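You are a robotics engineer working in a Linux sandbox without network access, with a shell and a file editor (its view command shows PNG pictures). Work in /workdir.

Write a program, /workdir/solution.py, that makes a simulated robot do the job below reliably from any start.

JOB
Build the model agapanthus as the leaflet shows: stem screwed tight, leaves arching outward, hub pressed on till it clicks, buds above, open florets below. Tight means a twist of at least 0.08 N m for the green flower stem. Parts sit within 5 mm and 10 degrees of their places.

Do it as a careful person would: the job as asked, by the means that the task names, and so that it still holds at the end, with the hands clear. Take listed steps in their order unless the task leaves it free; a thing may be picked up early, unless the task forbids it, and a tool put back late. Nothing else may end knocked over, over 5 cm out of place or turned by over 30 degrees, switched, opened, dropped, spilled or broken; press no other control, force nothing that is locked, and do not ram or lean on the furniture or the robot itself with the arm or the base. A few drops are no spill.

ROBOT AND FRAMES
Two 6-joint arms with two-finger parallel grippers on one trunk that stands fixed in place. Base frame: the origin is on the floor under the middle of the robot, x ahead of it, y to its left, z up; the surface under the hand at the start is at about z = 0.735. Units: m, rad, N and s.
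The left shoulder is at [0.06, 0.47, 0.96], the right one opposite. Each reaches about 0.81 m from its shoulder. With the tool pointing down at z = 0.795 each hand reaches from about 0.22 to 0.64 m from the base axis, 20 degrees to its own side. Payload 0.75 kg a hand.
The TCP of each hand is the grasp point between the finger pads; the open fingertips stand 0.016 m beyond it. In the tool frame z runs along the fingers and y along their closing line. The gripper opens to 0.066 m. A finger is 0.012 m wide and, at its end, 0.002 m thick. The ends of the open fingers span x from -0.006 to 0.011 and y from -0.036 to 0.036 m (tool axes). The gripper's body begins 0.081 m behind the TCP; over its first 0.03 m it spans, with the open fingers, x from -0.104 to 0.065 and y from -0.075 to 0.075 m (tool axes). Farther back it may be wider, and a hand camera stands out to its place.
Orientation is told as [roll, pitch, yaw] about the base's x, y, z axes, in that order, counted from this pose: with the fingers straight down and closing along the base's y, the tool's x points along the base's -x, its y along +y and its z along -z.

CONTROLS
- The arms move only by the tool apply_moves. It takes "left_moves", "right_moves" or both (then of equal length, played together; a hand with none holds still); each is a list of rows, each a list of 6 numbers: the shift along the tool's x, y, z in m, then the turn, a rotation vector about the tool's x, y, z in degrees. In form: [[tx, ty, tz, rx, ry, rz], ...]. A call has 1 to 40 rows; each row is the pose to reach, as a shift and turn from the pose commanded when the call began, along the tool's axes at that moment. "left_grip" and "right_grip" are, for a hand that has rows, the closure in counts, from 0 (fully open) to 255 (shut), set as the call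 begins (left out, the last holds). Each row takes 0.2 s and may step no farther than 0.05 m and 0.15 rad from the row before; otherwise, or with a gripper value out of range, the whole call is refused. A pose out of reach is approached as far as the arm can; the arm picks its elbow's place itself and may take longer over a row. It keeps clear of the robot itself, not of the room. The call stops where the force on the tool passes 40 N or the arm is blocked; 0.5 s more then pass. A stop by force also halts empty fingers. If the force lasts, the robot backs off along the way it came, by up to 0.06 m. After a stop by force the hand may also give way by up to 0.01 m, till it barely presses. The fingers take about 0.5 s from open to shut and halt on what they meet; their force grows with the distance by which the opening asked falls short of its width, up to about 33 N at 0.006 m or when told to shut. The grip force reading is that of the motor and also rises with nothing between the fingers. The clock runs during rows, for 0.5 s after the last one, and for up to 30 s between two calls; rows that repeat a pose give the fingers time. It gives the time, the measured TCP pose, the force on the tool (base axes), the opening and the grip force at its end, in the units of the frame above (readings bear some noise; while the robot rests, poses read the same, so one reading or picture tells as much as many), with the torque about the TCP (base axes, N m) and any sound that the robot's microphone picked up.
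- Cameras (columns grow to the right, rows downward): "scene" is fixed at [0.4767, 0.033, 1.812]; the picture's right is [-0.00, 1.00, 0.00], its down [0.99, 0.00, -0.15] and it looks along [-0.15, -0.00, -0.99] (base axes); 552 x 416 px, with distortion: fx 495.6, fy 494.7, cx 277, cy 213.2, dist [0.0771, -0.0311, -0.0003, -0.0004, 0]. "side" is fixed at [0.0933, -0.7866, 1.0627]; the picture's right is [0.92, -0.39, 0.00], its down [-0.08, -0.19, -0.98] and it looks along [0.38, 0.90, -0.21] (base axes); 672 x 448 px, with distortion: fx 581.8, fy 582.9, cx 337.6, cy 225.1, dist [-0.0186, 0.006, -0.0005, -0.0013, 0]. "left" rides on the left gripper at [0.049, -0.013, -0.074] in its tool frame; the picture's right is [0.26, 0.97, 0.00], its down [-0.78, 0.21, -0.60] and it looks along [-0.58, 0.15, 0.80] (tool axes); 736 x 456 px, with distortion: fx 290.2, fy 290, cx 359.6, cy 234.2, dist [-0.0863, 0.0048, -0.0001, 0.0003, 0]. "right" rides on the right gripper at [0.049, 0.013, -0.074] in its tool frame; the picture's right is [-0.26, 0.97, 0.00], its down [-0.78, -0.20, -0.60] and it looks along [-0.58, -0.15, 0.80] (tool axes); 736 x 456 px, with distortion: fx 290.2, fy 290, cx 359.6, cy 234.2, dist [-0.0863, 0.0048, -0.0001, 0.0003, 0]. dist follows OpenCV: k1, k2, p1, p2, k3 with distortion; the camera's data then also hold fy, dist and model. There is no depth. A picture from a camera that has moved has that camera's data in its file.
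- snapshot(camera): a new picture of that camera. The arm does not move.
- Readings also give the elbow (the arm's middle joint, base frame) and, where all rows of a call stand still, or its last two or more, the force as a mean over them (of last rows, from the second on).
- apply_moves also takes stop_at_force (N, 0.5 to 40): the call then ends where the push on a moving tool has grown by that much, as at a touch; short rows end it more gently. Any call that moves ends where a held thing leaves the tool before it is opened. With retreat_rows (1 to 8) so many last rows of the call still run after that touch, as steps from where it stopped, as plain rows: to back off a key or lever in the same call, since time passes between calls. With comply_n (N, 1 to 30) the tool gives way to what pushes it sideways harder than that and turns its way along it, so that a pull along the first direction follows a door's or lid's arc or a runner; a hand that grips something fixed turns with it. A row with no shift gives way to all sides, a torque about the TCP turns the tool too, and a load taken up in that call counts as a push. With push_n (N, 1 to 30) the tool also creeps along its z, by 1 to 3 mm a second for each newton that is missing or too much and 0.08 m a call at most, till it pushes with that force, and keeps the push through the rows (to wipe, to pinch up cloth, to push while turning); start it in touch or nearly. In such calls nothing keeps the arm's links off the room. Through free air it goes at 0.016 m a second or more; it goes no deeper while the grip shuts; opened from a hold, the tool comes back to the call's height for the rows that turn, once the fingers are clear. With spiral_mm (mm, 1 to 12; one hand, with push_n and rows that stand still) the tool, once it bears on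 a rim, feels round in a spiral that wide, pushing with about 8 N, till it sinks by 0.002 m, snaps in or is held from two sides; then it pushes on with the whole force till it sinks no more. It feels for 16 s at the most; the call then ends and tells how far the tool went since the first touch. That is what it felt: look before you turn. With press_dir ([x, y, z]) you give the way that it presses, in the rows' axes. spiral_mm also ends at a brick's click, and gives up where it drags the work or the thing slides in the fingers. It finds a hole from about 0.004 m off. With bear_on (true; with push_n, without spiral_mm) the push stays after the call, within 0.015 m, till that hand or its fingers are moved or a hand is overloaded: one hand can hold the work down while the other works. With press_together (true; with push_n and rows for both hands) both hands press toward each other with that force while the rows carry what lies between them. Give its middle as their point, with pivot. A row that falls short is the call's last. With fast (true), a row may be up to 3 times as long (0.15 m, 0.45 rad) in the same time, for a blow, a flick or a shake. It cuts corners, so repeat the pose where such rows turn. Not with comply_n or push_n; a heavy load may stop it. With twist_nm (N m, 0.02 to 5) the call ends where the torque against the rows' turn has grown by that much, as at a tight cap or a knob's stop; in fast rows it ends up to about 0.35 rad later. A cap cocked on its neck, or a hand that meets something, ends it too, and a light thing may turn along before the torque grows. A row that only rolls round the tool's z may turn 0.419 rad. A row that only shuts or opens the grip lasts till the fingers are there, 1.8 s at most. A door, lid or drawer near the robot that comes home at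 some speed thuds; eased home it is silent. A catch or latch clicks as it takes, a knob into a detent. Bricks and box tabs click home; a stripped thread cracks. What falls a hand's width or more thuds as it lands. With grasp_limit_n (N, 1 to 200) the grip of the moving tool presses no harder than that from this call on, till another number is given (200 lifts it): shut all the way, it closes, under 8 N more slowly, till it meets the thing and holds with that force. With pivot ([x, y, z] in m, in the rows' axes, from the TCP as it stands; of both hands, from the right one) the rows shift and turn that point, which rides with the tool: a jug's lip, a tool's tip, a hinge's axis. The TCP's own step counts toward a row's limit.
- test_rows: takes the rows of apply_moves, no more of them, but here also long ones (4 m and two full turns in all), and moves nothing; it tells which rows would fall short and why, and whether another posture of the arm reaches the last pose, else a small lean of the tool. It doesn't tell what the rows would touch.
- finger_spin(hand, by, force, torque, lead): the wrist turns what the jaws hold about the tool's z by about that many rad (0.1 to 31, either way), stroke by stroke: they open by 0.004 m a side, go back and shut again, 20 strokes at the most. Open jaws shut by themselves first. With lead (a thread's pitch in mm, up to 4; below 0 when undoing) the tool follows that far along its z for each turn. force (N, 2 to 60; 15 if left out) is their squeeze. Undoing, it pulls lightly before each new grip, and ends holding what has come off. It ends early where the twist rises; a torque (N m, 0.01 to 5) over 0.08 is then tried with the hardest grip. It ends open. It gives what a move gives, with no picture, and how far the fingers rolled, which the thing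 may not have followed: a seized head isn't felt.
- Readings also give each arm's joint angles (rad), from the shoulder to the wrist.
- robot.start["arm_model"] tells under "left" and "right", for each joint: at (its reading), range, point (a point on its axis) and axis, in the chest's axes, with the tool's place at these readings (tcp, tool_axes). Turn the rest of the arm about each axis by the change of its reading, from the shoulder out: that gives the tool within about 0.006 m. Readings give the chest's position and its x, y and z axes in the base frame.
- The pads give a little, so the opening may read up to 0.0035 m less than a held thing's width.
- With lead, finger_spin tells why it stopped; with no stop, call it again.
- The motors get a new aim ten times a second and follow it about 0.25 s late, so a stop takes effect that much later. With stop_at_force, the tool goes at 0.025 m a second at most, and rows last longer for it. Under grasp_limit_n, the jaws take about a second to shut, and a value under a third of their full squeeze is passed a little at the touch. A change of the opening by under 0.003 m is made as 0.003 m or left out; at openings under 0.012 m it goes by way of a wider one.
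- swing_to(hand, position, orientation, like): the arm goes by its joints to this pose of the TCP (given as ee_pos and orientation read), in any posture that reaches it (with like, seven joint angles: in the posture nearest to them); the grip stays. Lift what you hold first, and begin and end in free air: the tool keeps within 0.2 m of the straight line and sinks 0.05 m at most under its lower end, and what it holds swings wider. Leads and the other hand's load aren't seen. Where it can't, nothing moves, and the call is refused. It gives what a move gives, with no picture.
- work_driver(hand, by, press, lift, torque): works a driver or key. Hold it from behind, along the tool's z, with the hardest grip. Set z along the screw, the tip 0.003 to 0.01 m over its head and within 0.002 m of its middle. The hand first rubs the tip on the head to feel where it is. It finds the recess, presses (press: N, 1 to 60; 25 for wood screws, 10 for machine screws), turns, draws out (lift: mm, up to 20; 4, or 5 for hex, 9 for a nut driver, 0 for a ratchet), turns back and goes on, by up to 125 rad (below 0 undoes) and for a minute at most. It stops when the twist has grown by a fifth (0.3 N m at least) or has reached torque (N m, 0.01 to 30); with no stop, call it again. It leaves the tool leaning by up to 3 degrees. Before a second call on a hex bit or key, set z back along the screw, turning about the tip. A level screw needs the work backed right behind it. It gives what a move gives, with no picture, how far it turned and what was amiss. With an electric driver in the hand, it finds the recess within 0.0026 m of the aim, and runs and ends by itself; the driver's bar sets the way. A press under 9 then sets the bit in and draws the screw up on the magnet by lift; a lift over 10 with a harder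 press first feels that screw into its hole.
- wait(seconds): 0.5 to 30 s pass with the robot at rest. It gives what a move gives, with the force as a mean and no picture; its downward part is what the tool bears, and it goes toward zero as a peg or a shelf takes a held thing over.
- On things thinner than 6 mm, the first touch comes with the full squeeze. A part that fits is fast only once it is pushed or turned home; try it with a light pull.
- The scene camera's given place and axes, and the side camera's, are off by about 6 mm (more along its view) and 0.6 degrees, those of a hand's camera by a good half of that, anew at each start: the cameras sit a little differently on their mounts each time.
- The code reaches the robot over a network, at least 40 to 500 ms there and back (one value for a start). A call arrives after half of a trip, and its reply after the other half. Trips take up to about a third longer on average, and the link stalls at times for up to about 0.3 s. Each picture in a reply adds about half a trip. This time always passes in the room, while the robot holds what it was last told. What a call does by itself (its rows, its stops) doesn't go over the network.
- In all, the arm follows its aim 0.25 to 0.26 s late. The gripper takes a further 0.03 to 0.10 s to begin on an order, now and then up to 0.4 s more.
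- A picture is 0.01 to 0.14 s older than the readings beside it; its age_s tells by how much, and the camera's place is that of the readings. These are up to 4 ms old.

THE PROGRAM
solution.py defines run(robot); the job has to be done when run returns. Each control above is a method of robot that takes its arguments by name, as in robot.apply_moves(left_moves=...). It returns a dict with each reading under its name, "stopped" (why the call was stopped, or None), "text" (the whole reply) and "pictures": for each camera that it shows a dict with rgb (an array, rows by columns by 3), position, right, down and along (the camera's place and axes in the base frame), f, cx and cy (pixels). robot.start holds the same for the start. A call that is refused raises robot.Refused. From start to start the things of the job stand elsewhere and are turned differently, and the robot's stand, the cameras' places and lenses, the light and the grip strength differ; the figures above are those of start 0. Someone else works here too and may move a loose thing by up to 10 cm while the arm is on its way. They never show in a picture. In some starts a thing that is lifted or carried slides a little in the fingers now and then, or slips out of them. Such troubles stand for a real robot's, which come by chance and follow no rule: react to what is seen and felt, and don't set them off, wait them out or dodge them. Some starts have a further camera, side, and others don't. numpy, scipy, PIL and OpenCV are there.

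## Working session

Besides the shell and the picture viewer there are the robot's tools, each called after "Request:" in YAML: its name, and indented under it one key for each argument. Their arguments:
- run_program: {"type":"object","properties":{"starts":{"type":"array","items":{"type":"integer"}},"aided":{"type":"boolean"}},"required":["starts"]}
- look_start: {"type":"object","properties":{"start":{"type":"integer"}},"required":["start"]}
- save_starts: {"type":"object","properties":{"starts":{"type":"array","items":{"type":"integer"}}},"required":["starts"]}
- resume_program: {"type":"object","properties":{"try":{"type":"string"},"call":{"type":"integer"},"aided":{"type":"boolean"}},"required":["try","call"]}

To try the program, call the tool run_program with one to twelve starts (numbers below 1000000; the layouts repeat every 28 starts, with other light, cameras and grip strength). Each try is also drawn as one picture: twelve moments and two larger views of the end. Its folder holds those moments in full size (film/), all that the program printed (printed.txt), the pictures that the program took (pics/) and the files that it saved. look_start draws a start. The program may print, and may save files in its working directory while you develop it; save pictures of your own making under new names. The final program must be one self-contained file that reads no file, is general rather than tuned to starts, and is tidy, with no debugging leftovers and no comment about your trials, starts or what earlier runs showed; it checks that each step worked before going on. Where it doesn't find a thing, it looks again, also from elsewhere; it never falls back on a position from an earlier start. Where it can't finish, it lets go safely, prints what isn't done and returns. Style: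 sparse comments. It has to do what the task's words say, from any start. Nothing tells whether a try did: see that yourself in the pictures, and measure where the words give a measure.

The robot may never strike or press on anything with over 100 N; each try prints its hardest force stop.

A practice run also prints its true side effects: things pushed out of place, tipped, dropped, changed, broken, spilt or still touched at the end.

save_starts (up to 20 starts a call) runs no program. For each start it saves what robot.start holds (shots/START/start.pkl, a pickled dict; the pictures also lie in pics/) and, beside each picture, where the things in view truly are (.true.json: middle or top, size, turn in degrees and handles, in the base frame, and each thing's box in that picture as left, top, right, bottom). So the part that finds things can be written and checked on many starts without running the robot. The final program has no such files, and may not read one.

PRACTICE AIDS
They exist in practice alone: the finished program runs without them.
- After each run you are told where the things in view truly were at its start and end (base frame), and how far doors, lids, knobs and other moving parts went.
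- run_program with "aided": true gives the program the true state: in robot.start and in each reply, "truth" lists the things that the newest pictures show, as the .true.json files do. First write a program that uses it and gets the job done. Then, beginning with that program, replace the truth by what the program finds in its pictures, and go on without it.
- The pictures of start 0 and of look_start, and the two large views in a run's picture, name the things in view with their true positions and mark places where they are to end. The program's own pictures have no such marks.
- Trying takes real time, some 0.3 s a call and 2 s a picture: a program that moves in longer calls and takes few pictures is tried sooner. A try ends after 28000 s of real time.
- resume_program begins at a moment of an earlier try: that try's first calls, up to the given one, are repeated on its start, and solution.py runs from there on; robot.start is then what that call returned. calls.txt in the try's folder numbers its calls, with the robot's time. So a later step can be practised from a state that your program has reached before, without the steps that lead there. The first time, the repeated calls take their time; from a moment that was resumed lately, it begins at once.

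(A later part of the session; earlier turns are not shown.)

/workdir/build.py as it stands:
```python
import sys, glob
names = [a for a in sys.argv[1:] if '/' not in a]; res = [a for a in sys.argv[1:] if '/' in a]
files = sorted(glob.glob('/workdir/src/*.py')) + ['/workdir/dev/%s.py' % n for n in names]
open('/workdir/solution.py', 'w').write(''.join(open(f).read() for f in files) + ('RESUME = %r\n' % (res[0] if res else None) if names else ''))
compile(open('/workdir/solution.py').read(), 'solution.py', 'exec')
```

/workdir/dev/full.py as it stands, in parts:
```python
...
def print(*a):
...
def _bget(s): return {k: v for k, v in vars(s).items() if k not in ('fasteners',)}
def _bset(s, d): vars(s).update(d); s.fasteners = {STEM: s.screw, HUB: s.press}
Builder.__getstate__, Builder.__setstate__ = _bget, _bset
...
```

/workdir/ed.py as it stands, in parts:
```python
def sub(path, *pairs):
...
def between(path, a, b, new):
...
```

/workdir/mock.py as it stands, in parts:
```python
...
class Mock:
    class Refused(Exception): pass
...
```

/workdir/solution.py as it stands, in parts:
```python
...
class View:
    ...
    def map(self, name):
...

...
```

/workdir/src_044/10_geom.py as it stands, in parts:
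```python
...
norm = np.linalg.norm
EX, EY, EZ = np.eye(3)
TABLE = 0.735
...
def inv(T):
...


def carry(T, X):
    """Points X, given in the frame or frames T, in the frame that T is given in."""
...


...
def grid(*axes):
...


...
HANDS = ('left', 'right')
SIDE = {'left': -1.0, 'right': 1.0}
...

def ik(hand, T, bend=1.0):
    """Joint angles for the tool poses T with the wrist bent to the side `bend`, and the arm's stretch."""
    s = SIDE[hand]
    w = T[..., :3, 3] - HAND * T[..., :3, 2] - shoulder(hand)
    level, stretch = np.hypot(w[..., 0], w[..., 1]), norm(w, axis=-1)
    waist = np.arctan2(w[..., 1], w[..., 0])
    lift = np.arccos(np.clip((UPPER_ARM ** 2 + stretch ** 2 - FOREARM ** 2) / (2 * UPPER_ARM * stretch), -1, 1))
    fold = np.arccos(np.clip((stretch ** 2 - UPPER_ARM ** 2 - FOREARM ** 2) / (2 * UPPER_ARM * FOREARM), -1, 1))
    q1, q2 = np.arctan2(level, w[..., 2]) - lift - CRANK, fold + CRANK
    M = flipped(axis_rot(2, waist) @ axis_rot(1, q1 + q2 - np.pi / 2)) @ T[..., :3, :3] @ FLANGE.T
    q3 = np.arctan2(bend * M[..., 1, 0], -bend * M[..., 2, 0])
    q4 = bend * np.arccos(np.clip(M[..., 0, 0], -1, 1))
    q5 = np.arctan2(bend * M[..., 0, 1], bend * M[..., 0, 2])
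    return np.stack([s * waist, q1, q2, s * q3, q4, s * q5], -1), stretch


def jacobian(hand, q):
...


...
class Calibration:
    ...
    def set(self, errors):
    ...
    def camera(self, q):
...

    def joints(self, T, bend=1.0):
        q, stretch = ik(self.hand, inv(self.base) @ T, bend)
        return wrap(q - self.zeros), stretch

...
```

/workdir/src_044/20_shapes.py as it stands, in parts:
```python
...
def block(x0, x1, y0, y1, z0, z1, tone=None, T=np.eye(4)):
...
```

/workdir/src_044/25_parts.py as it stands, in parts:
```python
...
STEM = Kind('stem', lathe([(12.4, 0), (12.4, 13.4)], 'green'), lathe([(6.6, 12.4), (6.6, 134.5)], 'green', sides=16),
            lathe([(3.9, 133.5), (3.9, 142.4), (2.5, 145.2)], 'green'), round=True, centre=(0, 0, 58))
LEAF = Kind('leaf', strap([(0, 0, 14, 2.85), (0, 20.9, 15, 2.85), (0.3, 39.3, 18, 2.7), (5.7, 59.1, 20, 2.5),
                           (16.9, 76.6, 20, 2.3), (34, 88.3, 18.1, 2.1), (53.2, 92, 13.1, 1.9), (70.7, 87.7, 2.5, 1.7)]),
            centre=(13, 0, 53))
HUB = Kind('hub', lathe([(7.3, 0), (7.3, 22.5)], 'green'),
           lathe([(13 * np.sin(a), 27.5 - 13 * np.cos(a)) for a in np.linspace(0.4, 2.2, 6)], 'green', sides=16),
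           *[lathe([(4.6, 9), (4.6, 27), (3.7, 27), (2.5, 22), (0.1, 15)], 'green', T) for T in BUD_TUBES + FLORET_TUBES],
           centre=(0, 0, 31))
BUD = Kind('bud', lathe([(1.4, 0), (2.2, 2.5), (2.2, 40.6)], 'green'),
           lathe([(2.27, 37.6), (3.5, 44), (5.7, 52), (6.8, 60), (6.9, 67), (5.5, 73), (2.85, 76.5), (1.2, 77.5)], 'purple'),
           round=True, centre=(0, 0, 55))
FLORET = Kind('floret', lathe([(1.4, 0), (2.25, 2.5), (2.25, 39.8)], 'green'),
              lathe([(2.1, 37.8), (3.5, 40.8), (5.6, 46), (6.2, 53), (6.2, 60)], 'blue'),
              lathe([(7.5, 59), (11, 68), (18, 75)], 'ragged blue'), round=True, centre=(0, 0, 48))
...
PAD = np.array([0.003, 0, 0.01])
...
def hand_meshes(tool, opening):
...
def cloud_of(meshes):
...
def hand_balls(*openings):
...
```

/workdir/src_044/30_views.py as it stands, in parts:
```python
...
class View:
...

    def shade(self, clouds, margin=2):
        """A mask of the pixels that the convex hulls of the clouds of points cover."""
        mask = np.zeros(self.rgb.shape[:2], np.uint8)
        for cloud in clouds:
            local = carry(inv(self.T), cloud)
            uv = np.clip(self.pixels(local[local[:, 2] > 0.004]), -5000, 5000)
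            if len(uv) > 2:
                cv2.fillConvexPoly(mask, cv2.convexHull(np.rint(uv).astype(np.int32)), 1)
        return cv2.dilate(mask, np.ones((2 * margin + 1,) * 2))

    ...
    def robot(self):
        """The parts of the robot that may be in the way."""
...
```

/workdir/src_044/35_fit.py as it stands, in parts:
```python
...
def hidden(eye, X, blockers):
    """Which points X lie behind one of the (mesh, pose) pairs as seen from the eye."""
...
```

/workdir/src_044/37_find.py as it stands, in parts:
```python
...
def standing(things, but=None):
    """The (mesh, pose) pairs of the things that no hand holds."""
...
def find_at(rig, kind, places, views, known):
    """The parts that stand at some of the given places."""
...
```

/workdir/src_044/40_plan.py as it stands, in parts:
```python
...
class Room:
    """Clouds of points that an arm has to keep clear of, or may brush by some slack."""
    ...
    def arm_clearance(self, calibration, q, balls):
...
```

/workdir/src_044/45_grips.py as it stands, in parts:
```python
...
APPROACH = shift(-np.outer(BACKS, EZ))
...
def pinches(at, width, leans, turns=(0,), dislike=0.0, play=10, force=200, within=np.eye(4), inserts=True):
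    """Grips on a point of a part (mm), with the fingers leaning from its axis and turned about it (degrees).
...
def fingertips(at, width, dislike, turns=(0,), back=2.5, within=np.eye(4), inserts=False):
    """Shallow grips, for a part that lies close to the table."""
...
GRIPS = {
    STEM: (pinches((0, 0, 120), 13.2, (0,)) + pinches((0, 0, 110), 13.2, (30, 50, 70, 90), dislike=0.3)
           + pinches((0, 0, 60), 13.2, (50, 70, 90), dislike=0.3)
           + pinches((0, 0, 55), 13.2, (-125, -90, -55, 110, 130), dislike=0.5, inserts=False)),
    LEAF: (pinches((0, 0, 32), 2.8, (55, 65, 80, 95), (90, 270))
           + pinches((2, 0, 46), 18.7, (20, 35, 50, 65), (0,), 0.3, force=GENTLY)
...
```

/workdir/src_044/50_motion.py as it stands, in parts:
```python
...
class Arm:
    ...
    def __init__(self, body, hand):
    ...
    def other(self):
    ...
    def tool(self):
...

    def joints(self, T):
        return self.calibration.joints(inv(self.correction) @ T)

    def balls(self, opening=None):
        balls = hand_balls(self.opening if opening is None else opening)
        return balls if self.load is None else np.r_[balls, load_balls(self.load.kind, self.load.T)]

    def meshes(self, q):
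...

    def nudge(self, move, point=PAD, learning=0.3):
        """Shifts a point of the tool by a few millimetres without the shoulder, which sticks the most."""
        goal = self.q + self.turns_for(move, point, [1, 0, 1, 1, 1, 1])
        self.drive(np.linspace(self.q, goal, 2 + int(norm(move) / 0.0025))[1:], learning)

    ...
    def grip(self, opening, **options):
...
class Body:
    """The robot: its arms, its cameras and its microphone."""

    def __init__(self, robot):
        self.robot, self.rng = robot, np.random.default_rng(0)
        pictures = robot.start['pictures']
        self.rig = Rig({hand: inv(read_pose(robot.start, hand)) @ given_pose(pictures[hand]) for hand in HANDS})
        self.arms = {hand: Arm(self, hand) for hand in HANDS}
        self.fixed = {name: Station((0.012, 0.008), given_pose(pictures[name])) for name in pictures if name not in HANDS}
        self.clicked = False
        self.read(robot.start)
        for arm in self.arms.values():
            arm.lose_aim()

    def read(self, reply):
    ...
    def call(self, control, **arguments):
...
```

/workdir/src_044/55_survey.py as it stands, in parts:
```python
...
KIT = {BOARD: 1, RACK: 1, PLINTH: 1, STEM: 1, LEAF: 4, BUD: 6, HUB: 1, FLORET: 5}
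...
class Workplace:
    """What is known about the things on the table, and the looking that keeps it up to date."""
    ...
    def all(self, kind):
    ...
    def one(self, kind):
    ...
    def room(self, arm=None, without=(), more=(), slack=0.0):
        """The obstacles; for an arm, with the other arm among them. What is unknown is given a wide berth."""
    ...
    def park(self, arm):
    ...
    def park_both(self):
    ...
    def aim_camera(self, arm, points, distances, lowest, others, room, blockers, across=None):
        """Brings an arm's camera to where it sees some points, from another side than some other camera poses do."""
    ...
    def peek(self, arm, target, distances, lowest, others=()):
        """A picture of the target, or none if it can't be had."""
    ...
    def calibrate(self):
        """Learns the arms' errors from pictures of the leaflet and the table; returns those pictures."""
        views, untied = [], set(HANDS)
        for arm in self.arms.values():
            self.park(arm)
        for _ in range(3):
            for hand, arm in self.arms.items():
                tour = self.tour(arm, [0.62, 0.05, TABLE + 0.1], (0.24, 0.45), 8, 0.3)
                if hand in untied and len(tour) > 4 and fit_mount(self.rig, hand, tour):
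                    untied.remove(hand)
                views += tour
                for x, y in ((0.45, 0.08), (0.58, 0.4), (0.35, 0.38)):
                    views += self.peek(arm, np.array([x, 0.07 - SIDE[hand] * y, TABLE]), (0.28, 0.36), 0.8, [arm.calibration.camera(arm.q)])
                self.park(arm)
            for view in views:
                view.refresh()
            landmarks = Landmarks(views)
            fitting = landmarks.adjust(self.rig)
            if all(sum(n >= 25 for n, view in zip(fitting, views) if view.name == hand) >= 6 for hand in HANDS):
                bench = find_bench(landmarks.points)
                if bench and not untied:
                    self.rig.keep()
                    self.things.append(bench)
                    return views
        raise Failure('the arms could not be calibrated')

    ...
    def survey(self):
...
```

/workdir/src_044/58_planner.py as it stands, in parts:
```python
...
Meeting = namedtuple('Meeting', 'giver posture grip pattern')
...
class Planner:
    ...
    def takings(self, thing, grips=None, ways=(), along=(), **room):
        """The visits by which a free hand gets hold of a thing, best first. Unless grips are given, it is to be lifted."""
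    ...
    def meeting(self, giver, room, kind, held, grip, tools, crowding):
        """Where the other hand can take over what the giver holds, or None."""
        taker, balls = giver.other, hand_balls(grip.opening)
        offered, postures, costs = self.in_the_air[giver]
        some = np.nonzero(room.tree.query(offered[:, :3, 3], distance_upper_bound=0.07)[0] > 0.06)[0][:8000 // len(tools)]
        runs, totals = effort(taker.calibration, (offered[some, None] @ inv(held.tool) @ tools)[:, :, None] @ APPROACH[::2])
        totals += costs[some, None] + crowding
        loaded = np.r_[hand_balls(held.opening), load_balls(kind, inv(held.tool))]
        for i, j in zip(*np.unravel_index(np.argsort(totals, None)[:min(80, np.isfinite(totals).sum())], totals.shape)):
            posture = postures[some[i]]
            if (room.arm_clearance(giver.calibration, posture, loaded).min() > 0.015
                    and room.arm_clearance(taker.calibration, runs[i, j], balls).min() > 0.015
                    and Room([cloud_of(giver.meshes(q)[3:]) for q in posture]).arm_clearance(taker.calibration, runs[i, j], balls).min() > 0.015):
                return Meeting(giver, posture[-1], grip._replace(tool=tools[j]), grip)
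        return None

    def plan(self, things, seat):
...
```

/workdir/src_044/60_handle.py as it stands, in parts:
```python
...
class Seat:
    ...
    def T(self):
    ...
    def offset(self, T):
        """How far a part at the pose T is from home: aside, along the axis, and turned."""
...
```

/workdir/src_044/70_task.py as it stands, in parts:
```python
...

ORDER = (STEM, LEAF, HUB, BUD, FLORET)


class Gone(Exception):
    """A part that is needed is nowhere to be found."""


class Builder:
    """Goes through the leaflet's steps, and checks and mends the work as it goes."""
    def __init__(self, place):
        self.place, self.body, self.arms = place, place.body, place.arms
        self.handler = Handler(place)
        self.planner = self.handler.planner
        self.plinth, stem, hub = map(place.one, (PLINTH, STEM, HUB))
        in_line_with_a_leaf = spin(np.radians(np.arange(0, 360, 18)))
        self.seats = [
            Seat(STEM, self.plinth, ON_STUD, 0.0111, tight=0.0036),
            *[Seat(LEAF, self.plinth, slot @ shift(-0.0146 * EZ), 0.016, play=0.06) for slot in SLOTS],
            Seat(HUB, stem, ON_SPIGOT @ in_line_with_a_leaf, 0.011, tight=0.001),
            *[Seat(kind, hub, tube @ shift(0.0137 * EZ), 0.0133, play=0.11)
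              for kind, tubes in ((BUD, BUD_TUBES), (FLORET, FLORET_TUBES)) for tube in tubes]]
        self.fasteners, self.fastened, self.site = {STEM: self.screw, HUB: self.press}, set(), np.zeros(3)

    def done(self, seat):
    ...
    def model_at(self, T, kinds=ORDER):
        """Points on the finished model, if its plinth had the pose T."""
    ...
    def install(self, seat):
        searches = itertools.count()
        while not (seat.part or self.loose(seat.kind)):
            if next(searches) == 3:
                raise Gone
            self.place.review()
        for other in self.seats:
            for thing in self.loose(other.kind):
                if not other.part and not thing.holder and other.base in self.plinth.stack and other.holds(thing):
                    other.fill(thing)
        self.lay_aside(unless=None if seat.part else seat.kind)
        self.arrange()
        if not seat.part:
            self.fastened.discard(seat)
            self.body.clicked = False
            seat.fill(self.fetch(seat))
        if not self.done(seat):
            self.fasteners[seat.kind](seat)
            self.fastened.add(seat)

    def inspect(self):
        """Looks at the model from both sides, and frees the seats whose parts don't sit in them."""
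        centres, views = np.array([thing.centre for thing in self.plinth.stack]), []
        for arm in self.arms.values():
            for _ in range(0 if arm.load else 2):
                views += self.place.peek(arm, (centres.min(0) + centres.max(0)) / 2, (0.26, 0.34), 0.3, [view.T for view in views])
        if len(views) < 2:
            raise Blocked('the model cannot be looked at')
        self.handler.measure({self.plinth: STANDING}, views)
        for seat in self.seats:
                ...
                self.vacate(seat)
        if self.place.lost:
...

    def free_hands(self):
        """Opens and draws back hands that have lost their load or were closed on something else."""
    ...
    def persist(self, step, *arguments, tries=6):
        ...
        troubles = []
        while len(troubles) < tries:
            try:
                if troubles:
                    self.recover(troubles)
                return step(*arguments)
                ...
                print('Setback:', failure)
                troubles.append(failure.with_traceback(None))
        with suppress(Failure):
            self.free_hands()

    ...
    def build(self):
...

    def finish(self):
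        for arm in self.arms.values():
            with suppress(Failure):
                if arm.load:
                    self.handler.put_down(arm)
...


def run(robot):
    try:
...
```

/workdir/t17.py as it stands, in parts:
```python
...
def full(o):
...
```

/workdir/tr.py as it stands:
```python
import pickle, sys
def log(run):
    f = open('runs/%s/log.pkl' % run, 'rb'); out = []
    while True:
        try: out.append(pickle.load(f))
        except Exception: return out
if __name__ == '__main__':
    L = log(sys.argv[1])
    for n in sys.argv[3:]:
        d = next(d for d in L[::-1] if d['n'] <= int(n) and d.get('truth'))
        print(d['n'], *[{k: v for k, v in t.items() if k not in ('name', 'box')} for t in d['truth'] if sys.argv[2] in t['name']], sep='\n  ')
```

```bash
cd /workdir; show(){ awk -v lo=$2 -v hi=$3 '{n=substr($1,2)+0; if (n>=lo && n<=hi) print}' runs/$1/trace.txt | grep "drive\|sight" | cut -c1-100 | sed 's/ t[0-9]* w[0-9]* c[0-9]*//' | awk '{printf "%s%s", $0, (/sight/ ? "\n" : " ")}' | awk '{n=split($0,a,"\\[[0-9]+\\]"); print $1, a[n-1], "|", a[n]}'; }; show 044_start82 343 457; echo; show 044_start78 410 549
```

```text
[351]  |  sight aside 1.2 over mouth 17.6 turn 6.5
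[352]    drive 1 [-0.   0.2 -0.7] [-1.4 -5.1 -0.3] 0.0014   |  sight aside 0.7 over mouth 5.9 turn 1.1
[357]    drive 1 [ 0.1 -0.2 -0.6] [ 0.8  3.5 -0.9] 0.0014   |  sight aside 0.7 over mouth 1.6 turn 0.8
[364]    drive 3 [0.9 0.  3.1] [-4.  -7.4  5.7] 0.0014   |  sight aside 1.5 over mouth -0.4 turn 1.3
[367]    drive 3 [ 1.4 -0.7  5. ] [-0.1  3.8  3. ] 0.0014   |  sight aside 1.5 over mouth -0.0 turn 0.4
[370]    drive 3 [ 0.8 -0.6  4.4] [ -5.  -11.8   8. ] 0.0014   |  sight aside 1.3 over mouth -0.4 turn 0.4
[373]    drive 3 [-0.1 -1.5 -2.7] [ 2.   7.1 -4. ] 0.0014   |  sight aside 2.6 over mouth 4.2 turn 0.5
[378]    drive 1 [ 0.2 -0.1 -0.7] [ 1.4  4.1 -0.7] 0.0014   |  sight aside 0.3 over mouth 6.1 turn 0.4
[382]    drive 1 [0.2 0.8 0.7] [ 1.   3.2 -1.1] 0.0014   |  sight aside 1.5 over mouth 3.0 turn 1.3
[390]    drive 1 [ 0.1 -0.1  0.2] [-1.  -2.9  0.1] 0.0014   |  sight aside 0.3 over mouth 2.1 turn 1.4
[397]    drive 4 [1.  1.1 5.7] [-1.  -7.7  5.1] 0.0014   |  sight aside 1.6 over mouth 1.9 turn 0.2
[400]    drive 3 [1.7 1.3 4.8] [ 0.1 -0.5  6.4] 0.0014   |  sight aside 2.1 over mouth 2.0 turn 0.6
[403]    drive 2 [-0.7 -1.7 -3.5] [ 2.1  8.1 -2.4] 0.0014   |  sight aside 1.0 over mouth 3.1 turn 0.4
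[408]    drive 1 [0.2 0.2 0.2] [-0.8 -5.1 -0.8] 0.0014   |  sight aside 0.6 over mouth 6.8 turn 0.4
[412]    drive 1 [ 0.6 -0.1  0.2] [ 1.8  5.1 -0.3] 0.0014   |  sight aside 0.5 over mouth 2.5 turn 0.5
[420]    drive 4 [1.2 0.5 5.5] [-2.8 -8.9  4.8] 0.0014   |  sight aside 1.6 over mouth 1.9 turn 0.6
[423]    drive 3 [1.2 1.6 4.9] [-1.1  2.7 11.9] 0.0014   |  sight aside 2.0 over mouth 2.2 turn 1.3
[426]    drive 2 [-0.6 -2.2 -5. ] [ 0.6  1.  -1.6] 0.0014   |  sight aside 1.4 over mouth 2.1 turn 1.0
[431]    drive 2 [0.6 0.2 1.4] [-2.1 -5.   0.4] 0.0014   |  sight aside 0.7 over mouth 6.7 turn 0.8
[435]    drive 1 [-0.1  0.2  0.1] [-0.8 -0.9  1.2] 0.0014   |  sight aside 0.0 over mouth 1.9 turn 0.5
[439]    drive 3 [ 1.3 -0.   3.6] [-3.1 -7.5  4.8] 0.0014   |  sight aside 1.7 over mouth 0.3 turn 0.8
[442]    drive 3 [ 0.9 -0.8  2.9] [-2.1 -1.4  5.7] 0.0014   |  sight aside 1.2 over mouth -2.4 turn 0.3
[445]    drive 3 [ 1.  -0.2  3.7] [ -6.9 -11.1   7.7] 0.0014   |  sight aside 1.1 over mouth -3.4 turn 0.8
[448]    drive 3 [ 0.9 -0.4  4.6] [-4.6 -7.1  7.6] 0.0014   |  sight aside 1.1 over mouth -3.9 turn 0.2
[451]    drive 3 [ 0.9 -0.6  4.6] [-3.8 -7.9  6.3] 0.0014   |  sight aside 1.2 over mouth -4.2 turn 0.5
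[454]    drive 5 [-0.6 -1.7 -3.5] [ 2.2  6.2 -2.3] 0.0014   |    drive 5 [ 0.2 -1.2 -0.3] [-1.8 -9.   1.7] 0.0014  

[419]  |  sight aside 2.1 over mouth 16.8 turn 3.0
[420]    drive 5 [ 0.3 -0.2  0.7] [-2.8  2.8  1.7] 0.0175   |  sight aside 0.7 over mouth 7.4 turn 0.2
[423]    drive 1 [ 0.   0.2 -0.1] [-0.7  1.5 -2. ] 0.0175   |  sight aside 2.2 over mouth 1.3 turn 1.5
[429]    drive 1 [-0.5  0.8 -0.7] [-0.5  2.4  0. ] 0.0175   |  sight aside 2.1 over mouth 1.0 turn 1.1
[437]    drive 4 [-0.2 -0.4  0.4] [-3.6  4.2  0. ] 0.0175   |  sight aside 2.5 over mouth -3.9 turn 1.5
[446]    drive 3 [0.6 0.2 0.2] [-2.5  4.8  0.8] 0.0175   |  sight aside 3.3 over mouth -8.5 turn 3.0
[449]    drive 7 [-0.6  0.1 -0.9] [-0.6  0.9 -2.7] 0.0175   |  sight aside 1.0 over mouth 7.1 turn 1.7
[455]  |  sight aside 1.0 over mouth 7.4 turn 1.8
[456]    drive 1 [-0.1 -0.2  0.1] [ 0.6 -0.5 -0.3] 0.0175   |  sight aside 2.0 over mouth 1.6 turn 1.2
[463]    drive 1 [-0.3  0.1 -0.1] [ 0.6  0.2 -1.5] 0.0175   |  sight aside 0.2 over mouth 1.9 turn 1.0
[471]    drive 3 [-0.8  0.2  2.5] [-3.3  5.2  4.1] 0.0175   |  sight aside 3.0 over mouth -1.9 turn 2.3
[474]    drive 4 [-0.8  1.1 -1. ] [-0.4 -0.7 -2.9] 0.0175   |  sight aside 4.7 over mouth 6.1 turn 3.0
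[479]    drive 1 [-0.   0.7  0.3] [ 1.1 -1.5 -0.4] 0.0175   |  sight aside 1.1 over mouth 6.4 turn 0.5
[485]    drive 1 [0.1 0.3 0. ] [ 0.6  0.5 -0.2] 0.0175   |  sight aside 2.2 over mouth 2.1 turn 1.5
[493]    drive 1 [ 0.  -0.4  0.1] [ 1.3 -1.7 -0.8] 0.0175   |  sight aside 1.7 over mouth 1.7 turn 0.7
[501]    drive 4 [ 0.1 -0.9  0.8] [ 1.  -1.7  6.2] 0.0175   |  sight aside 1.4 over mouth -2.7 turn 0.3
[507]    drive 3 [ 0.4 -1.1  2.2] [ 1.3 -1.8  6.8] 0.0175   |  sight aside 1.7 over mouth -2.6 turn 0.5
[510]    drive 3 [ 0.5 -1.2  4.4] [ 0.4 -0.7  6.8] 0.0175   |  sight aside 0.9 over mouth -2.4 turn 3.1
[513]    drive 4 [-1.   1.  -1.6] [-0.6  1.1 -2. ] 0.0175   |  sight aside 4.0 over mouth 7.7 turn 4.5
[518]    drive 1 [-0.1  0.3 -0.4] [-1.   1.7 -1.8] 0.0175   |  sight aside 1.2 over mouth 6.2 turn 0.3
[522]    drive 1 [-0.   0.1  0.1] [ 0.5 -0.9  0. ] 0.0175   |  sight aside 1.8 over mouth 1.8 turn 1.9
[529]    drive 1 [-0.1  0.2 -1.2] [ 1.7 -3.6 -0.6] 0.0175   |  sight aside 2.2 over mouth 1.0 turn 0.6
[537]    drive 4 [-0.9  0.8  0.1] [-2.5  4.4  0.3] 0.0175   |  sight aside 2.8 over mouth -3.8 turn 2.3
[546]    drive 5 [-0.   1.3 -1. ] [-0.2  0.6 -2.9] 0.0175   |    drive 5 [-0.5  1.1 -1. ] [-1.4  0.2 -2.4] 0.0175  
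```

```bash
cd /workdir; export OMP_NUM_THREADS=1; cat > e_.py <<'E'
from ed import *
sub('src/50_motion.py', '''    def __init__(self, robot):
        self.robot, self.rng = robot, np.random.default_rng(0)''', '''    def __init__(self, robot, seed=0):
        self.robot, self.rng = robot, np.random.default_rng(seed)''', "        self.read(robot.start)\n", "        self.call('wait', seconds=0.5)\n")
sub('src/55_survey.py', '''        views, untied = [], set(HANDS)
        for arm in self.arms.values():
            self.park(arm)
''', '''        views, untied = [], set(HANDS)
        self.park_both()
''')
sub('src/70_task.py', '''ORDER = (STEM, LEAF, HUB, BUD, FLORET)


class Gone(Exception):
    """A part that is needed is nowhere to be found."""
''', '''ORDER = (STEM, LEAF, HUB, BUD, FLORET)
PATIENCE = 45


class Hopeless(Exception):
    """There is no point in going on."""
''', '''                raise Gone
''', '''                raise Hopeless('a %s is nowhere to be found' % seat.name)
''', '''        self.fasteners, self.fastened, self.site = {STEM: self.screw, HUB: self.press}, set(), np.zeros(3)
''', '''        self.fasteners, self.fastened = {STEM: self.screw, HUB: self.press}, set()
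        self.site, self.setbacks = np.zeros(3), 0
''', '''        while len(troubles) < tries:
            try:''', '''        while len(troubles) < tries:
            if self.setbacks > PATIENCE:
                raise Hopeless('too much has gone wrong')
            try:''', '''                troubles.append(failure.with_traceback(None))
''', '''                troubles.append(failure.with_traceback(None))
                self.setbacks += 1
''', '''    def finish(self):
''', '''    def finish(self):
        with suppress(Failure):
            self.free_hands()
''')
between('src/70_task.py', 'def run(robot):', None, '''def prepare(robot):
    """Surveys the table, and begins afresh if that goes wrong."""
    for attempt in range(3):
        try:
            place = Workplace(Body(robot, attempt))
            place.survey()
            return Builder(place)
        except (Failure, ValueError) as failure:
            print('Setback:', failure)
    return None


def run(robot):
    builder = prepare(robot)
    if builder is None:
        print('Not done: nothing is built.')
        return
    try:
        builder.build()
    except Hopeless as reason:
        print('Giving up:', reason)
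    builder.finish()
''')
sub('dev/full.py', 'vars(s).update(d); s.fasteners', "vars(s).update({'setbacks': 0, **d}); s.fasteners")
E
python e_.py; grep -n "Gone\|wait" mock.py t53.py dev/*.py | cut -c1-200; cat mock.py | cut -c1-220 | head -70; python -m pyflakes --version; cat t53.py
```

```text
import off
from dry import *
G = vars(off)
class Mock:
    class Refused(Exception): pass
    def __init__(s, body): s.b = body; s.T = {h: fk(h, a.aim) for h, a in body.arms.items()}; s.t = 0; s.n = 0; s.pics = 0
def call(body, control, **a):
    m = body.mock; m.n += 1; m.t += 0.8
    for h, arm in body.arms.items():
        if h + '_moves' in a:
            r = np.array(a[h + '_moves']); m.t += 0.2 * len(r); m.T[h] = m.T[h] @ pose(rot(np.radians(r[-1, 3:])), r[-1, :3])
        if h + '_grip' in a: arm.opening = OPEN * (1 - a[h + '_grip'] / 255) if a[h + '_grip'] < 255 else arm.hold.width if arm.hold else 0
    return {'stopped': None}
def look(body, *cams):
    body.mock.pics += len(cams); st = {h: Station((0.0015, 0.0005), calibration=a.calibration, q=a.q) for h, a in body.arms.items()}; st.update(body.fixed)
    return [type('V', (), dict(stations=st, T=st[c].T, name=c))() for c in cams]
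Body.call, Body.look = call, look
hook(Arm, 'travel', after=lambda r, s, g, room: setattr(s, 'q', np.array(g)))
def drove(r, s, path, *a, force=(0, 0, 0), **k):
    s.q = path[-1]
    if force[2] < -15: s.body.clicked = True
    if comfort(s.q, ik(s.hand, fk(s.hand, s.q))[1]) < -0.3: OUT[-1:] != ['LIMIT'] and OUT.append('LIMIT')
hook(Arm, 'drive', after=drove)
G['fit'] = lambda rig, sp, *a, **k: {t: [] for t in sp}; G['agreement'] = lambda l: 1.0; G['settle'] = lambda *a, **k: 1.0
def _sits(s, seat, t, views):
    ok = seat.holds(t)
    if seat.play: t.T = seat.rests()[0]
    return ok
Handler.sits = _sits
Handler.find_load = lambda *a: 1; Handler.find_turn = lambda *a: None
def rolled(r, s, by, c, **k):
    if k: t = W[0].one(STEM); t.T = shift(-min(0.00025, t.T[2, 3] - W[0].one(PLINTH).T[2, 3] - 0.04) * EZ) @ t.T
hook(Arm, 'roll', after=rolled)
OUT = []; W = [0]
G['print'] = lambda *a: OUT.append('<%s>' % ' '.join(map(str, a))[-40:]) if '<%s>' % ' '.join(map(str, a))[-40:] not in OUT[-3:] else 0
hook(Handler, 'take', before=lambda s, t, v: OUT.append('%s%d:%.1f' % (v.arm.hand[0].upper(), idx(t, v.grip), v.cost)))
hook(Handler, 'hand_over', before=lambda s, m: OUT.append('>%d' % idx(m.giver.load, m.grip)))
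hook(Handler, 'insert', before=lambda s, seat, v: OUT.append('%s:%.1f |' % (seat.name[:2], v.cost)))
hook(Arm, 'drag', after=lambda r, s, m: OUT.append('slide%s' % m[:2]))
hook(Handler, 'put_down', before=lambda s, a, *x: OUT.append('PUT'))
def shoved(s, t):
    OUT.append('SHOVE'); old = Arm.step
    def st(a, goal, *x, **k):
        if a.hold: t.T = shift((goal[:3, 3] - a.tool[:3, 3]) * [1, 1, 0]) @ t.T; Arm.step = old
        return old(a, goal, *x, **k)
    Arm.step = st
hook(Handler, 'shove', before=shoved)
Workplace.review = lambda s, d=(): [s.add(Thing(t.kind, t.T)) for t in list(s.lost)]
def go(w, name):
    t0 = time.time(); OUT.clear(); W[0] = w; w.body.mock = m = Mock(w.body); b = Builder(w); b.build(); b.finish()
    print(name, 'cpu %.0f t %.0f calls %d pics %d' % (time.time() - t0, m.t, m.n, m.pics), b.plinth.T[:2, 3].round(2), *OUT); return b
if __name__ == '__main__':
    for run in sys.argv[1:]: go(world(run), run)
from off import *
import pickle, sys
class R:
    class Refused(Exception): pass
for n in sorted(map(int,os.listdir('shots'))):
    r=R(); r.start=pickle.load(open('shots/%d/start.pkl'%n,'rb'))
    p=Workplace(Body(r)); out=[]
    for h,a in p.arms.items():
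        rt=Route(p.room(a),a.calibration,(a.q,PARKED),a.balls())
        try: k=len(rt.path(p.rng))
        except Blocked: k='BLOCKED'
        out+= [h,a.tool[:3,3].round(3),a.q.round(2),(rt.at_ends*1e3).round(0),k]
    print(n,*out)
python3.13: No module named pyflakes
```

```bash
cd /workdir; export OMP_NUM_THREADS=1; python build.py; tail -48 solution.py; cat > lint.py <<'E'
import ast, re, collections, symtable
s = open('solution.py').read(); tree = ast.parse(s)
words = collections.Counter(re.findall(r'[A-Za-z_]\w*', s))
print('once:', [w for n in ast.walk(tree) for w in ([n.name] if isinstance(n, (ast.FunctionDef, ast.ClassDef)) else [n.id] if isinstance(n, ast.Name) else [n.attr] if isinstance(n, ast.Attribute) and isinstance(n.ctx, ast.Store) else [a.asname or a.name for a in n.names] if isinstance(n, (ast.Import, ast.ImportFrom)) else []) if words[w] == 1 and isinstance(getattr(n, 'ctx', ast.Store()), ast.Store)])
for f in ast.walk(tree):
    if isinstance(f, ast.FunctionDef):
        loads = {n.id for n in ast.walk(f) if isinstance(n, ast.Name) and isinstance(n.ctx, ast.Load)}
        stores = {n.id for n in ast.walk(f) if isinstance(n, ast.Name) and isinstance(n.ctx, ast.Store)} | {a.arg for a in f.args.args}
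        if un := stores - loads - {'_', 'self'}: print(f.name, un)
loads = {n.attr for n in ast.walk(tree) if isinstance(n, ast.Attribute) and isinstance(n.ctx, ast.Load)}
print('attrs never read:', {n.attr for n in ast.walk(tree) if isinstance(n, ast.Attribute) and isinstance(n.ctx, ast.Store)} - loads)
L = s.splitlines(); print(len(L), 'lines; over 130:', sum(len(l) > 130 for l in L), 'max', max(map(len, L)))
print([l.strip() for l in L if '#' in l and '# ---' not in l]); print(re.findall(r'open\(|pickle|truth|import \w+', s))
# optional parameters that no caller sets
for f in ast.walk(tree):
    if isinstance(f, ast.FunctionDef) and f.args.defaults and f.name != '__init__':
        names = [a.arg for a in f.args.args if a.arg != 'self']; opt = names[len(names) - len(f.args.defaults):]
        calls = [c for c in ast.walk(tree) if isinstance(c, ast.Call) and (getattr(c.func, 'id', None) == f.name or getattr(c.func, 'attr', None) == f.name)]
        for o in opt:
            if not any(len(c.args) > names.index(o) or any(k.arg in (o, None) for k in c.keywords) or any(isinstance(a, ast.Starred) for a in c.args) for c in calls): print('never set:', f.name, o)
E
python lint.py; python - <<'E'
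from tr import log
d = next(d for d in log('044_start82') if d['call'] == 'wait'); print([k for k in d])
E
```

```text
        seats = [seat for seat in self.seats if not self.done(seat)]
        return sorted((seat for seat in seats if seat.kind is seats[0].kind), key=lambda seat: (seat.T[2, 2] < 0.95, -seat.T[0, 3]))

    def build(self):
        rounds = Counter()
        while (seats := self.due()) and rounds[seats[0].kind] < 4:
            rounds[seats[0].kind] += 1
            for seat in seats:
                if all(self.done(other) for other in self.seats if ORDER.index(other.kind) < ORDER.index(seat.kind)):
                    self.persist(self.install, seat)
            self.persist(self.inspect, tries=3)

    def finish(self):
        with suppress(Failure):
            self.free_hands()
        for arm in self.arms.values():
            with suppress(Failure):
                if arm.load:
                    self.handler.put_down(arm)
        for arm in [*self.arms.values()] * 2:
            with suppress(Failure):
                self.place.park(arm)
        undone = [seat.name for seat in self.seats if not self.done(seat)]
        print('Not done: ' + ', '.join(undone) if undone else 'The agapanthus is built.')


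def prepare(robot):
    """Surveys the table, and begins afresh if that goes wrong."""
    for attempt in range(3):
        try:
            place = Workplace(Body(robot, attempt))
            place.survey()
            return Builder(place)
        except (Failure, ValueError) as failure:
            print('Setback:', failure)
    return None


def run(robot):
    builder = prepare(robot)
    if builder is None:
        print('Not done: nothing is built.')
        return
    try:
        builder.build()
    except Hopeless as reason:
        print('Giving up:', reason)
    builder.finish()
once: []
attrs never read: set()
2642 lines; over 130: 20 max 146
["# Blur carries a bright background's colour some pixels deep into a dark part.", '# In a single view, many wrong swings fit as well as the right one.']
['import heapq', 'import itertools', 'import Counter', 'import contextmanager', 'import cached_property', 'import cv2', 'import numpy', 'import ndimage', 'import connected_components', 'import ConvexHull', 'import Rotation']
never set: joints bend
never set: shade margin
never set: balls opening
never set: nudge learning
['stopped', 'text', 't', 'left_ee_pos', 'left_orientation', 'left_force', 'left_mean force', 'left_ft_torque', 'left_opening', 'left_gripper_force', 'left_joint angles', 'left_elbow', 'right_ee_pos', 'right_orientation', 'right_force', 'right_mean force', 'right_ft_torque', 'right_opening', 'right_gripper_force', 'right_joint angles', 'right_elbow', 'chest position', 'chest axes', 'truth', 'call', 'args', 'n']
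```

```bash
cd /workdir; cat > e_.py <<'E'
from ed import *
sub('src/10_geom.py', 'def ik(hand, T, bend=1.0):', 'def ik(hand, T):',
 '"""Joint angles for the tool poses T with the wrist bent to the side `bend`, and the arm\'s stretch."""', '"""Joint angles for the tool poses T, and the arm\'s stretch."""',
 'np.arctan2(bend * M[..., 1, 0], -bend * M[..., 2, 0])', 'np.arctan2(M[..., 1, 0], -M[..., 2, 0])', 'q4 = bend * np.arccos', 'q4 = np.arccos',
 'np.arctan2(bend * M[..., 0, 1], bend * M[..., 0, 2])', 'np.arctan2(M[..., 0, 1], M[..., 0, 2])',
 'def joints(self, T, bend=1.0):', 'def joints(self, T):', 'inv(self.base) @ T, bend)', 'inv(self.base) @ T)')
sub('src/30_views.py', 'def shade(self, clouds, margin=2):', 'def shade(self, clouds):', 'np.ones((2 * margin + 1,) * 2))', 'np.ones((5, 5)))')
sub('src/50_motion.py', '''    def balls(self, opening=None):
        balls = hand_balls(self.opening if opening is None else opening)''', '''    def balls(self):
        balls = hand_balls(self.opening)''', 'def nudge(self, move, point=PAD, learning=0.3):', 'def nudge(self, move, point):', '0.0025))[1:], learning)', '0.0025))[1:], learning=0.3)')
E
python e_.py; grep -n "\.balls(\|nudge(\|ik(" src/*.py dev/log.py dev/full.py | grep -v "balls()" | cut -c1-150; awk 'length > 130 {print FILENAME ":" FNR ": " $0}' src/*.py
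```

```text
src/10_geom.py:160:def ik(hand, T):
src/10_geom.py:222:        q, stretch = ik(self.hand, inv(self.base) @ T)
src/50_motion.py:124:    def nudge(self, move, point):
src/50_motion.py:156:                self.nudge(0.8 * miss, point)
src/40_plan.py:5: STAND = Mesh(block(-100, 195, -620, 620, 760, 840), *[block(-40, 150, y - 85, y + 85, 840, 985) for y in (-470, 470)], grain=0.015)
src/45_grips.py:26:             for grip in pinches(at, width, (lean,), turns, dislike + abs(abs(lean) - 90) / 60, 5, 15, within, inserts and 45 < lean < 110)]
src/45_grips.py:61:     LEAF: (fingertips((0, 0, 30), 2.8, 1.5, (90, 270), 6) + fingertips((0, 0, 0), 2.2, 1.5, (90, 270), 6, on_blade(25.5, 82.5, 56))
src/50_motion.py:106:         torques = jacobian(self.hand, self.q + self.calibration.zeros).T @ np.r_[np.cross(self.tool[:3, :3] @ point, force), force]
src/55_survey.py:36:         thing = min((thing for thing in self.lost if thing.kind is found.kind), key=lambda t: norm(t.centre - found.centre), default=found)
src/55_survey.py:102:         unclear = [4 * hidden(eye, points, blockers + hand_meshes(tool, OPEN)[:2]).mean() + hidden(eye, 2 * points - eye, backdrop).mean()
src/55_survey.py:113:             self.aim_camera(arm, points, distances, lowest, others, self.room(arm), standing(self.things) + arm.other.meshes(arm.other.q))
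src/55_survey.py:149:                     views += self.peek(arm, np.array([x, 0.07 - SIDE[hand] * y, TABLE]), (0.28, 0.36), 0.8, [arm.calibration.camera(arm.q)])
src/55_survey.py:183:                 for part in find_at(self.rig, kind, self.one(home).T @ places, views, self.things)[:KIT[kind] - len(self.all(kind))]:
src/58_planner.py:54:             hand = Room([cloud_of(hand_meshes(T, held.opening)) for T in APPROACH] + [cloud_of(hand_meshes(np.eye(4), held.width))], -1)
src/58_planner.py:75:                     and Room([cloud_of(giver.meshes(q)[3:]) for q in posture]).arm_clearance(taker.calibration, runs[i, j], balls).min() > 0.015):
src/58_planner.py:97:         easiest = min(placing(arm, grip).cost + grip.dislike for arm in self.arms.values() for grip in GRIPS[seat.kind] if grip.inserts)
src/60_handle.py:129:         points = carry(mouth, np.r_[grid((-0.007, 0.007), (-0.007, 0.007), (0.001,)), np.outer(np.arange(0.002, 0.04, 0.007), EZ)])
src/60_handle.py:315:         """Pushes a part with the shut fingertips to where a grip gets at it, and tells whether it could. It has to be found again."""
src/60_handle.py:335:                 options += [(Visit(arm, room, shut, tips, [way / 2, way]), way, ease) for arm in self.arms.values() if not arm.load]
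src/70_task.py:47:         return cloud_of([(seat.kind.mesh, base @ seat.local[0]) for seat in self.seats if seat.kind in kinds for base in bases[seat.base.kind]])
src/70_task.py:88:             if thing in in_the_way or not self.planner.takings(thing, more=[self.model_at(track[-1], (STEM, *ORDER[:ORDER.index(thing.kind)]))]):
src/70_task.py:162:         loose = [thing for thing in loose if thing.holder] or [thing for thing in loose if norm(seat.offset(thing.T)[:2]) < 0.02] or loose
src/70_task.py:204:                 views += self.place.peek(arm, (centres.min(0) + centres.max(0)) / 2, (0.26, 0.34), 0.3, [view.T for view in views])
src/70_task.py:256:         return sorted((seat for seat in seats if seat.kind is seats[0].kind), key=lambda seat: (seat.T[2, 2] < 0.95, -seat.T[0, 3]))
```

```bash
cd /workdir; export OMP_NUM_THREADS=1; cat > e_.py <<'E'
from ed import *
sub('src/40_plan.py', '760, 840), *[block(-40', '760, 840),\n             *[block(-40')
sub('src/45_grips.py', '''            for grip in pinches(at, width, (lean,), turns, dislike + abs(abs(lean) - 90) / 60, 5, 15, within, inserts and 45 < lean < 110)]''',
 '''            for grip in pinches(at, width, (lean,), turns, dislike + abs(abs(lean) - 90) / 60, play=5, force=15,
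                                within=within, inserts=inserts and 45 < lean < 110)]''',
 '1.5, (90, 270), 6) + fingertips((0, 0, 0)', '1.5, (90, 270), 6)\n           + fingertips((0, 0, 0)')
sub('src/50_motion.py', '''        torques = jacobian(self.hand, self.q + self.calibration.zeros).T @ np.r_[np.cross(self.tool[:3, :3] @ point, force), force]
''', '''        wrench = np.r_[np.cross(self.tool[:3, :3] @ point, force), force]
        torques = jacobian(self.hand, self.q + self.calibration.zeros).T @ wrench
''')
sub('src/55_survey.py', '''        thing = min((thing for thing in self.lost if thing.kind is found.kind), key=lambda t: norm(t.centre - found.centre), default=found)
''', '''        alike = [thing for thing in self.lost if thing.kind is found.kind]
        thing = min(alike, key=lambda lost: norm(lost.centre - found.centre), default=found)
''', '[:2]).mean() + hidden(eye, 2 * points', '[:2]).mean()\n                   + hidden(eye, 2 * points',
 '''        try:
            self.aim_camera(arm, points, distances, lowest, others, self.room(arm), standing(self.things) + arm.other.meshes(arm.other.q))
''', '''        blockers = standing(self.things) + arm.other.meshes(arm.other.q)
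        try:
            self.aim_camera(arm, points, distances, lowest, others, self.room(arm), blockers)
''', '''                    views += self.peek(arm, np.array([x, 0.07 - SIDE[hand] * y, TABLE]), (0.28, 0.36), 0.8, [arm.calibration.camera(arm.q)])
''', '''                    spot = np.array([x, 0.07 - SIDE[hand] * y, TABLE])
                    views += self.peek(arm, spot, (0.28, 0.36), 0.8, [arm.calibration.camera(arm.q)])
''', '''                for part in find_at(self.rig, kind, self.one(home).T @ places, views, self.things)[:KIT[kind] - len(self.all(kind))]:
''', '''                parts = find_at(self.rig, kind, self.one(home).T @ places, views, self.things)
                for part in parts[:KIT[kind] - len(self.all(kind))]:
''')
sub('src/58_planner.py', 'for T in APPROACH] + [cloud_of(hand_meshes(np.eye(4)', 'for T in APPROACH]\n                        + [cloud_of(hand_meshes(np.eye(4)',
 '''            if (room.arm_clearance(giver.calibration, posture, loaded).min() > 0.015
                    and room.arm_clearance(taker.calibration, runs[i, j], balls).min() > 0.015
                    and Room([cloud_of(giver.meshes(q)[3:]) for q in posture]).arm_clearance(taker.calibration, runs[i, j], balls).min() > 0.015):
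                return Meeting(giver, posture[-1], grip._replace(tool=tools[j]), grip)
''', '''            if (room.arm_clearance(giver.calibration, posture, loaded).min() > 0.015
                    and room.arm_clearance(taker.calibration, runs[i, j], balls).min() > 0.015):
                links = Room([cloud_of(giver.meshes(q)[3:]) for q in posture])
                if links.arm_clearance(taker.calibration, runs[i, j], balls).min() > 0.015:
                    return Meeting(giver, posture[-1], grip._replace(tool=tools[j]), grip)
''', '+ grip.dislike for arm in self.arms.values() for grip in GRIPS[seat.kind]', '+ grip.dislike\n                      for arm in self.arms.values() for grip in GRIPS[seat.kind]')
sub('src/60_handle.py', '''        points = carry(mouth, np.r_[grid((-0.007, 0.007), (-0.007, 0.007), (0.001,)), np.outer(np.arange(0.002, 0.04, 0.007), EZ)])
''', '''        rim, axis = grid((-0.007, 0.007), (-0.007, 0.007), (0.001,)), np.outer(np.arange(0.002, 0.04, 0.007), EZ)
        points = carry(mouth, np.r_[rim, axis])
''', '"""Pushes a part with the shut fingertips to where a grip gets at it, and tells whether it could. It has to be found again."""',
 '"""Pushes a part with the shut fingertips to where a grip gets at it; tells whether there was a way to."""',
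 'way, ease) for arm in self.arms.values() if not arm.load]', 'way, ease)\n                            for arm in self.arms.values() if not arm.load]')
sub('src/70_task.py', 'base @ seat.local[0]) for seat in self.seats if seat.kind in kinds for', 'base @ seat.local[0])\n                         for seat in self.seats if seat.kind in kinds for',
 '''            if thing in in_the_way or not self.planner.takings(thing, more=[self.model_at(track[-1], (STEM, *ORDER[:ORDER.index(thing.kind)]))]):
''', '''            built_before = self.model_at(track[-1], (STEM, *ORDER[:ORDER.index(thing.kind)]))
            if thing in in_the_way or not self.planner.takings(thing, more=[built_before]):
''', '''        loose = [thing for thing in loose if thing.holder] or [thing for thing in loose if norm(seat.offset(thing.T)[:2]) < 0.02] or loose
''', '''        loose = ([thing for thing in loose if thing.holder]
                 or [thing for thing in loose if norm(seat.offset(thing.T)[:2]) < 0.02] or loose)
''', '''        centres, views = np.array([thing.centre for thing in self.plinth.stack]), []
''', '''        centres = np.array([thing.centre for thing in self.plinth.stack])
        middle, views = (centres.min(0) + centres.max(0)) / 2, []
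''', 'peek(arm, (centres.min(0) + centres.max(0)) / 2, (0.26', 'peek(arm, middle, (0.26',
 '''        return sorted((seat for seat in seats if seat.kind is seats[0].kind), key=lambda seat: (seat.T[2, 2] < 0.95, -seat.T[0, 3]))
''', '''        seats = [seat for seat in seats if seat.kind is seats[0].kind]
        return sorted(seats, key=lambda seat: (seat.T[2, 2] < 0.95, -seat.T[0, 3]))
''')
sub('t53.py', "    class Refused(Exception): pass\n", "    class Refused(Exception): pass\n    def wait(s, seconds): return s.start\n")
E
python e_.py; python build.py; python lint.py; (timeout 400 python t53.py | grep -c BLOCKED) & timeout 400 python mock.py 028_start5; wait
```

```text
once: []
attrs never read: set()
2661 lines; over 130: 0 max 129
["# Blur carries a bright background's colour some pixels deep into a dark part.", '# In a single view, many wrong swings fit as well as the right one.']
['import heapq', 'import itertools', 'import Counter', 'import contextmanager', 'import cached_property', 'import cv2', 'import numpy', 'import ndimage', 'import connected_components', 'import ConvexHull', 'import Rotation']
0
028_start5 cpu 68 t 1080 calls 476 pics 400 [ 0.37 -0.06] slide[-0.08 -0.01] R0:0.0 st:0.0 | R20:0.1 le:0.6 | R14:0.5 le:0.2 | R14:0.4 le:0.2 | R8:0.2 le:0.2 | R0:0.4 hu:0.1 | L7:0.3 bu:0.1 | L7:0.3 bu:0.1 | L8:0.4 bu:1.0 | L5:0.0 bu:0.0 | L8:0.4 bu:0.2 | L6:0.2 bu:0.1 | L5:0.2 fl:0.7 | L20:0.1 fl:0.5 | L26:0.2 >2 fl:0.5 | L19:1.2 fl:0.5 | L19:1.4 fl:0.4 | <The agapanthus is built.>
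```

```bash
cd /workdir; rm -rf src_045; cp -r src src_045; cp solution.py final_045.py; grep -c "development only" solution.py; md5sum solution.py
```

```text
0
bb181f9cccbbe8f1536ea705fc3ac9a8  solution.py
```

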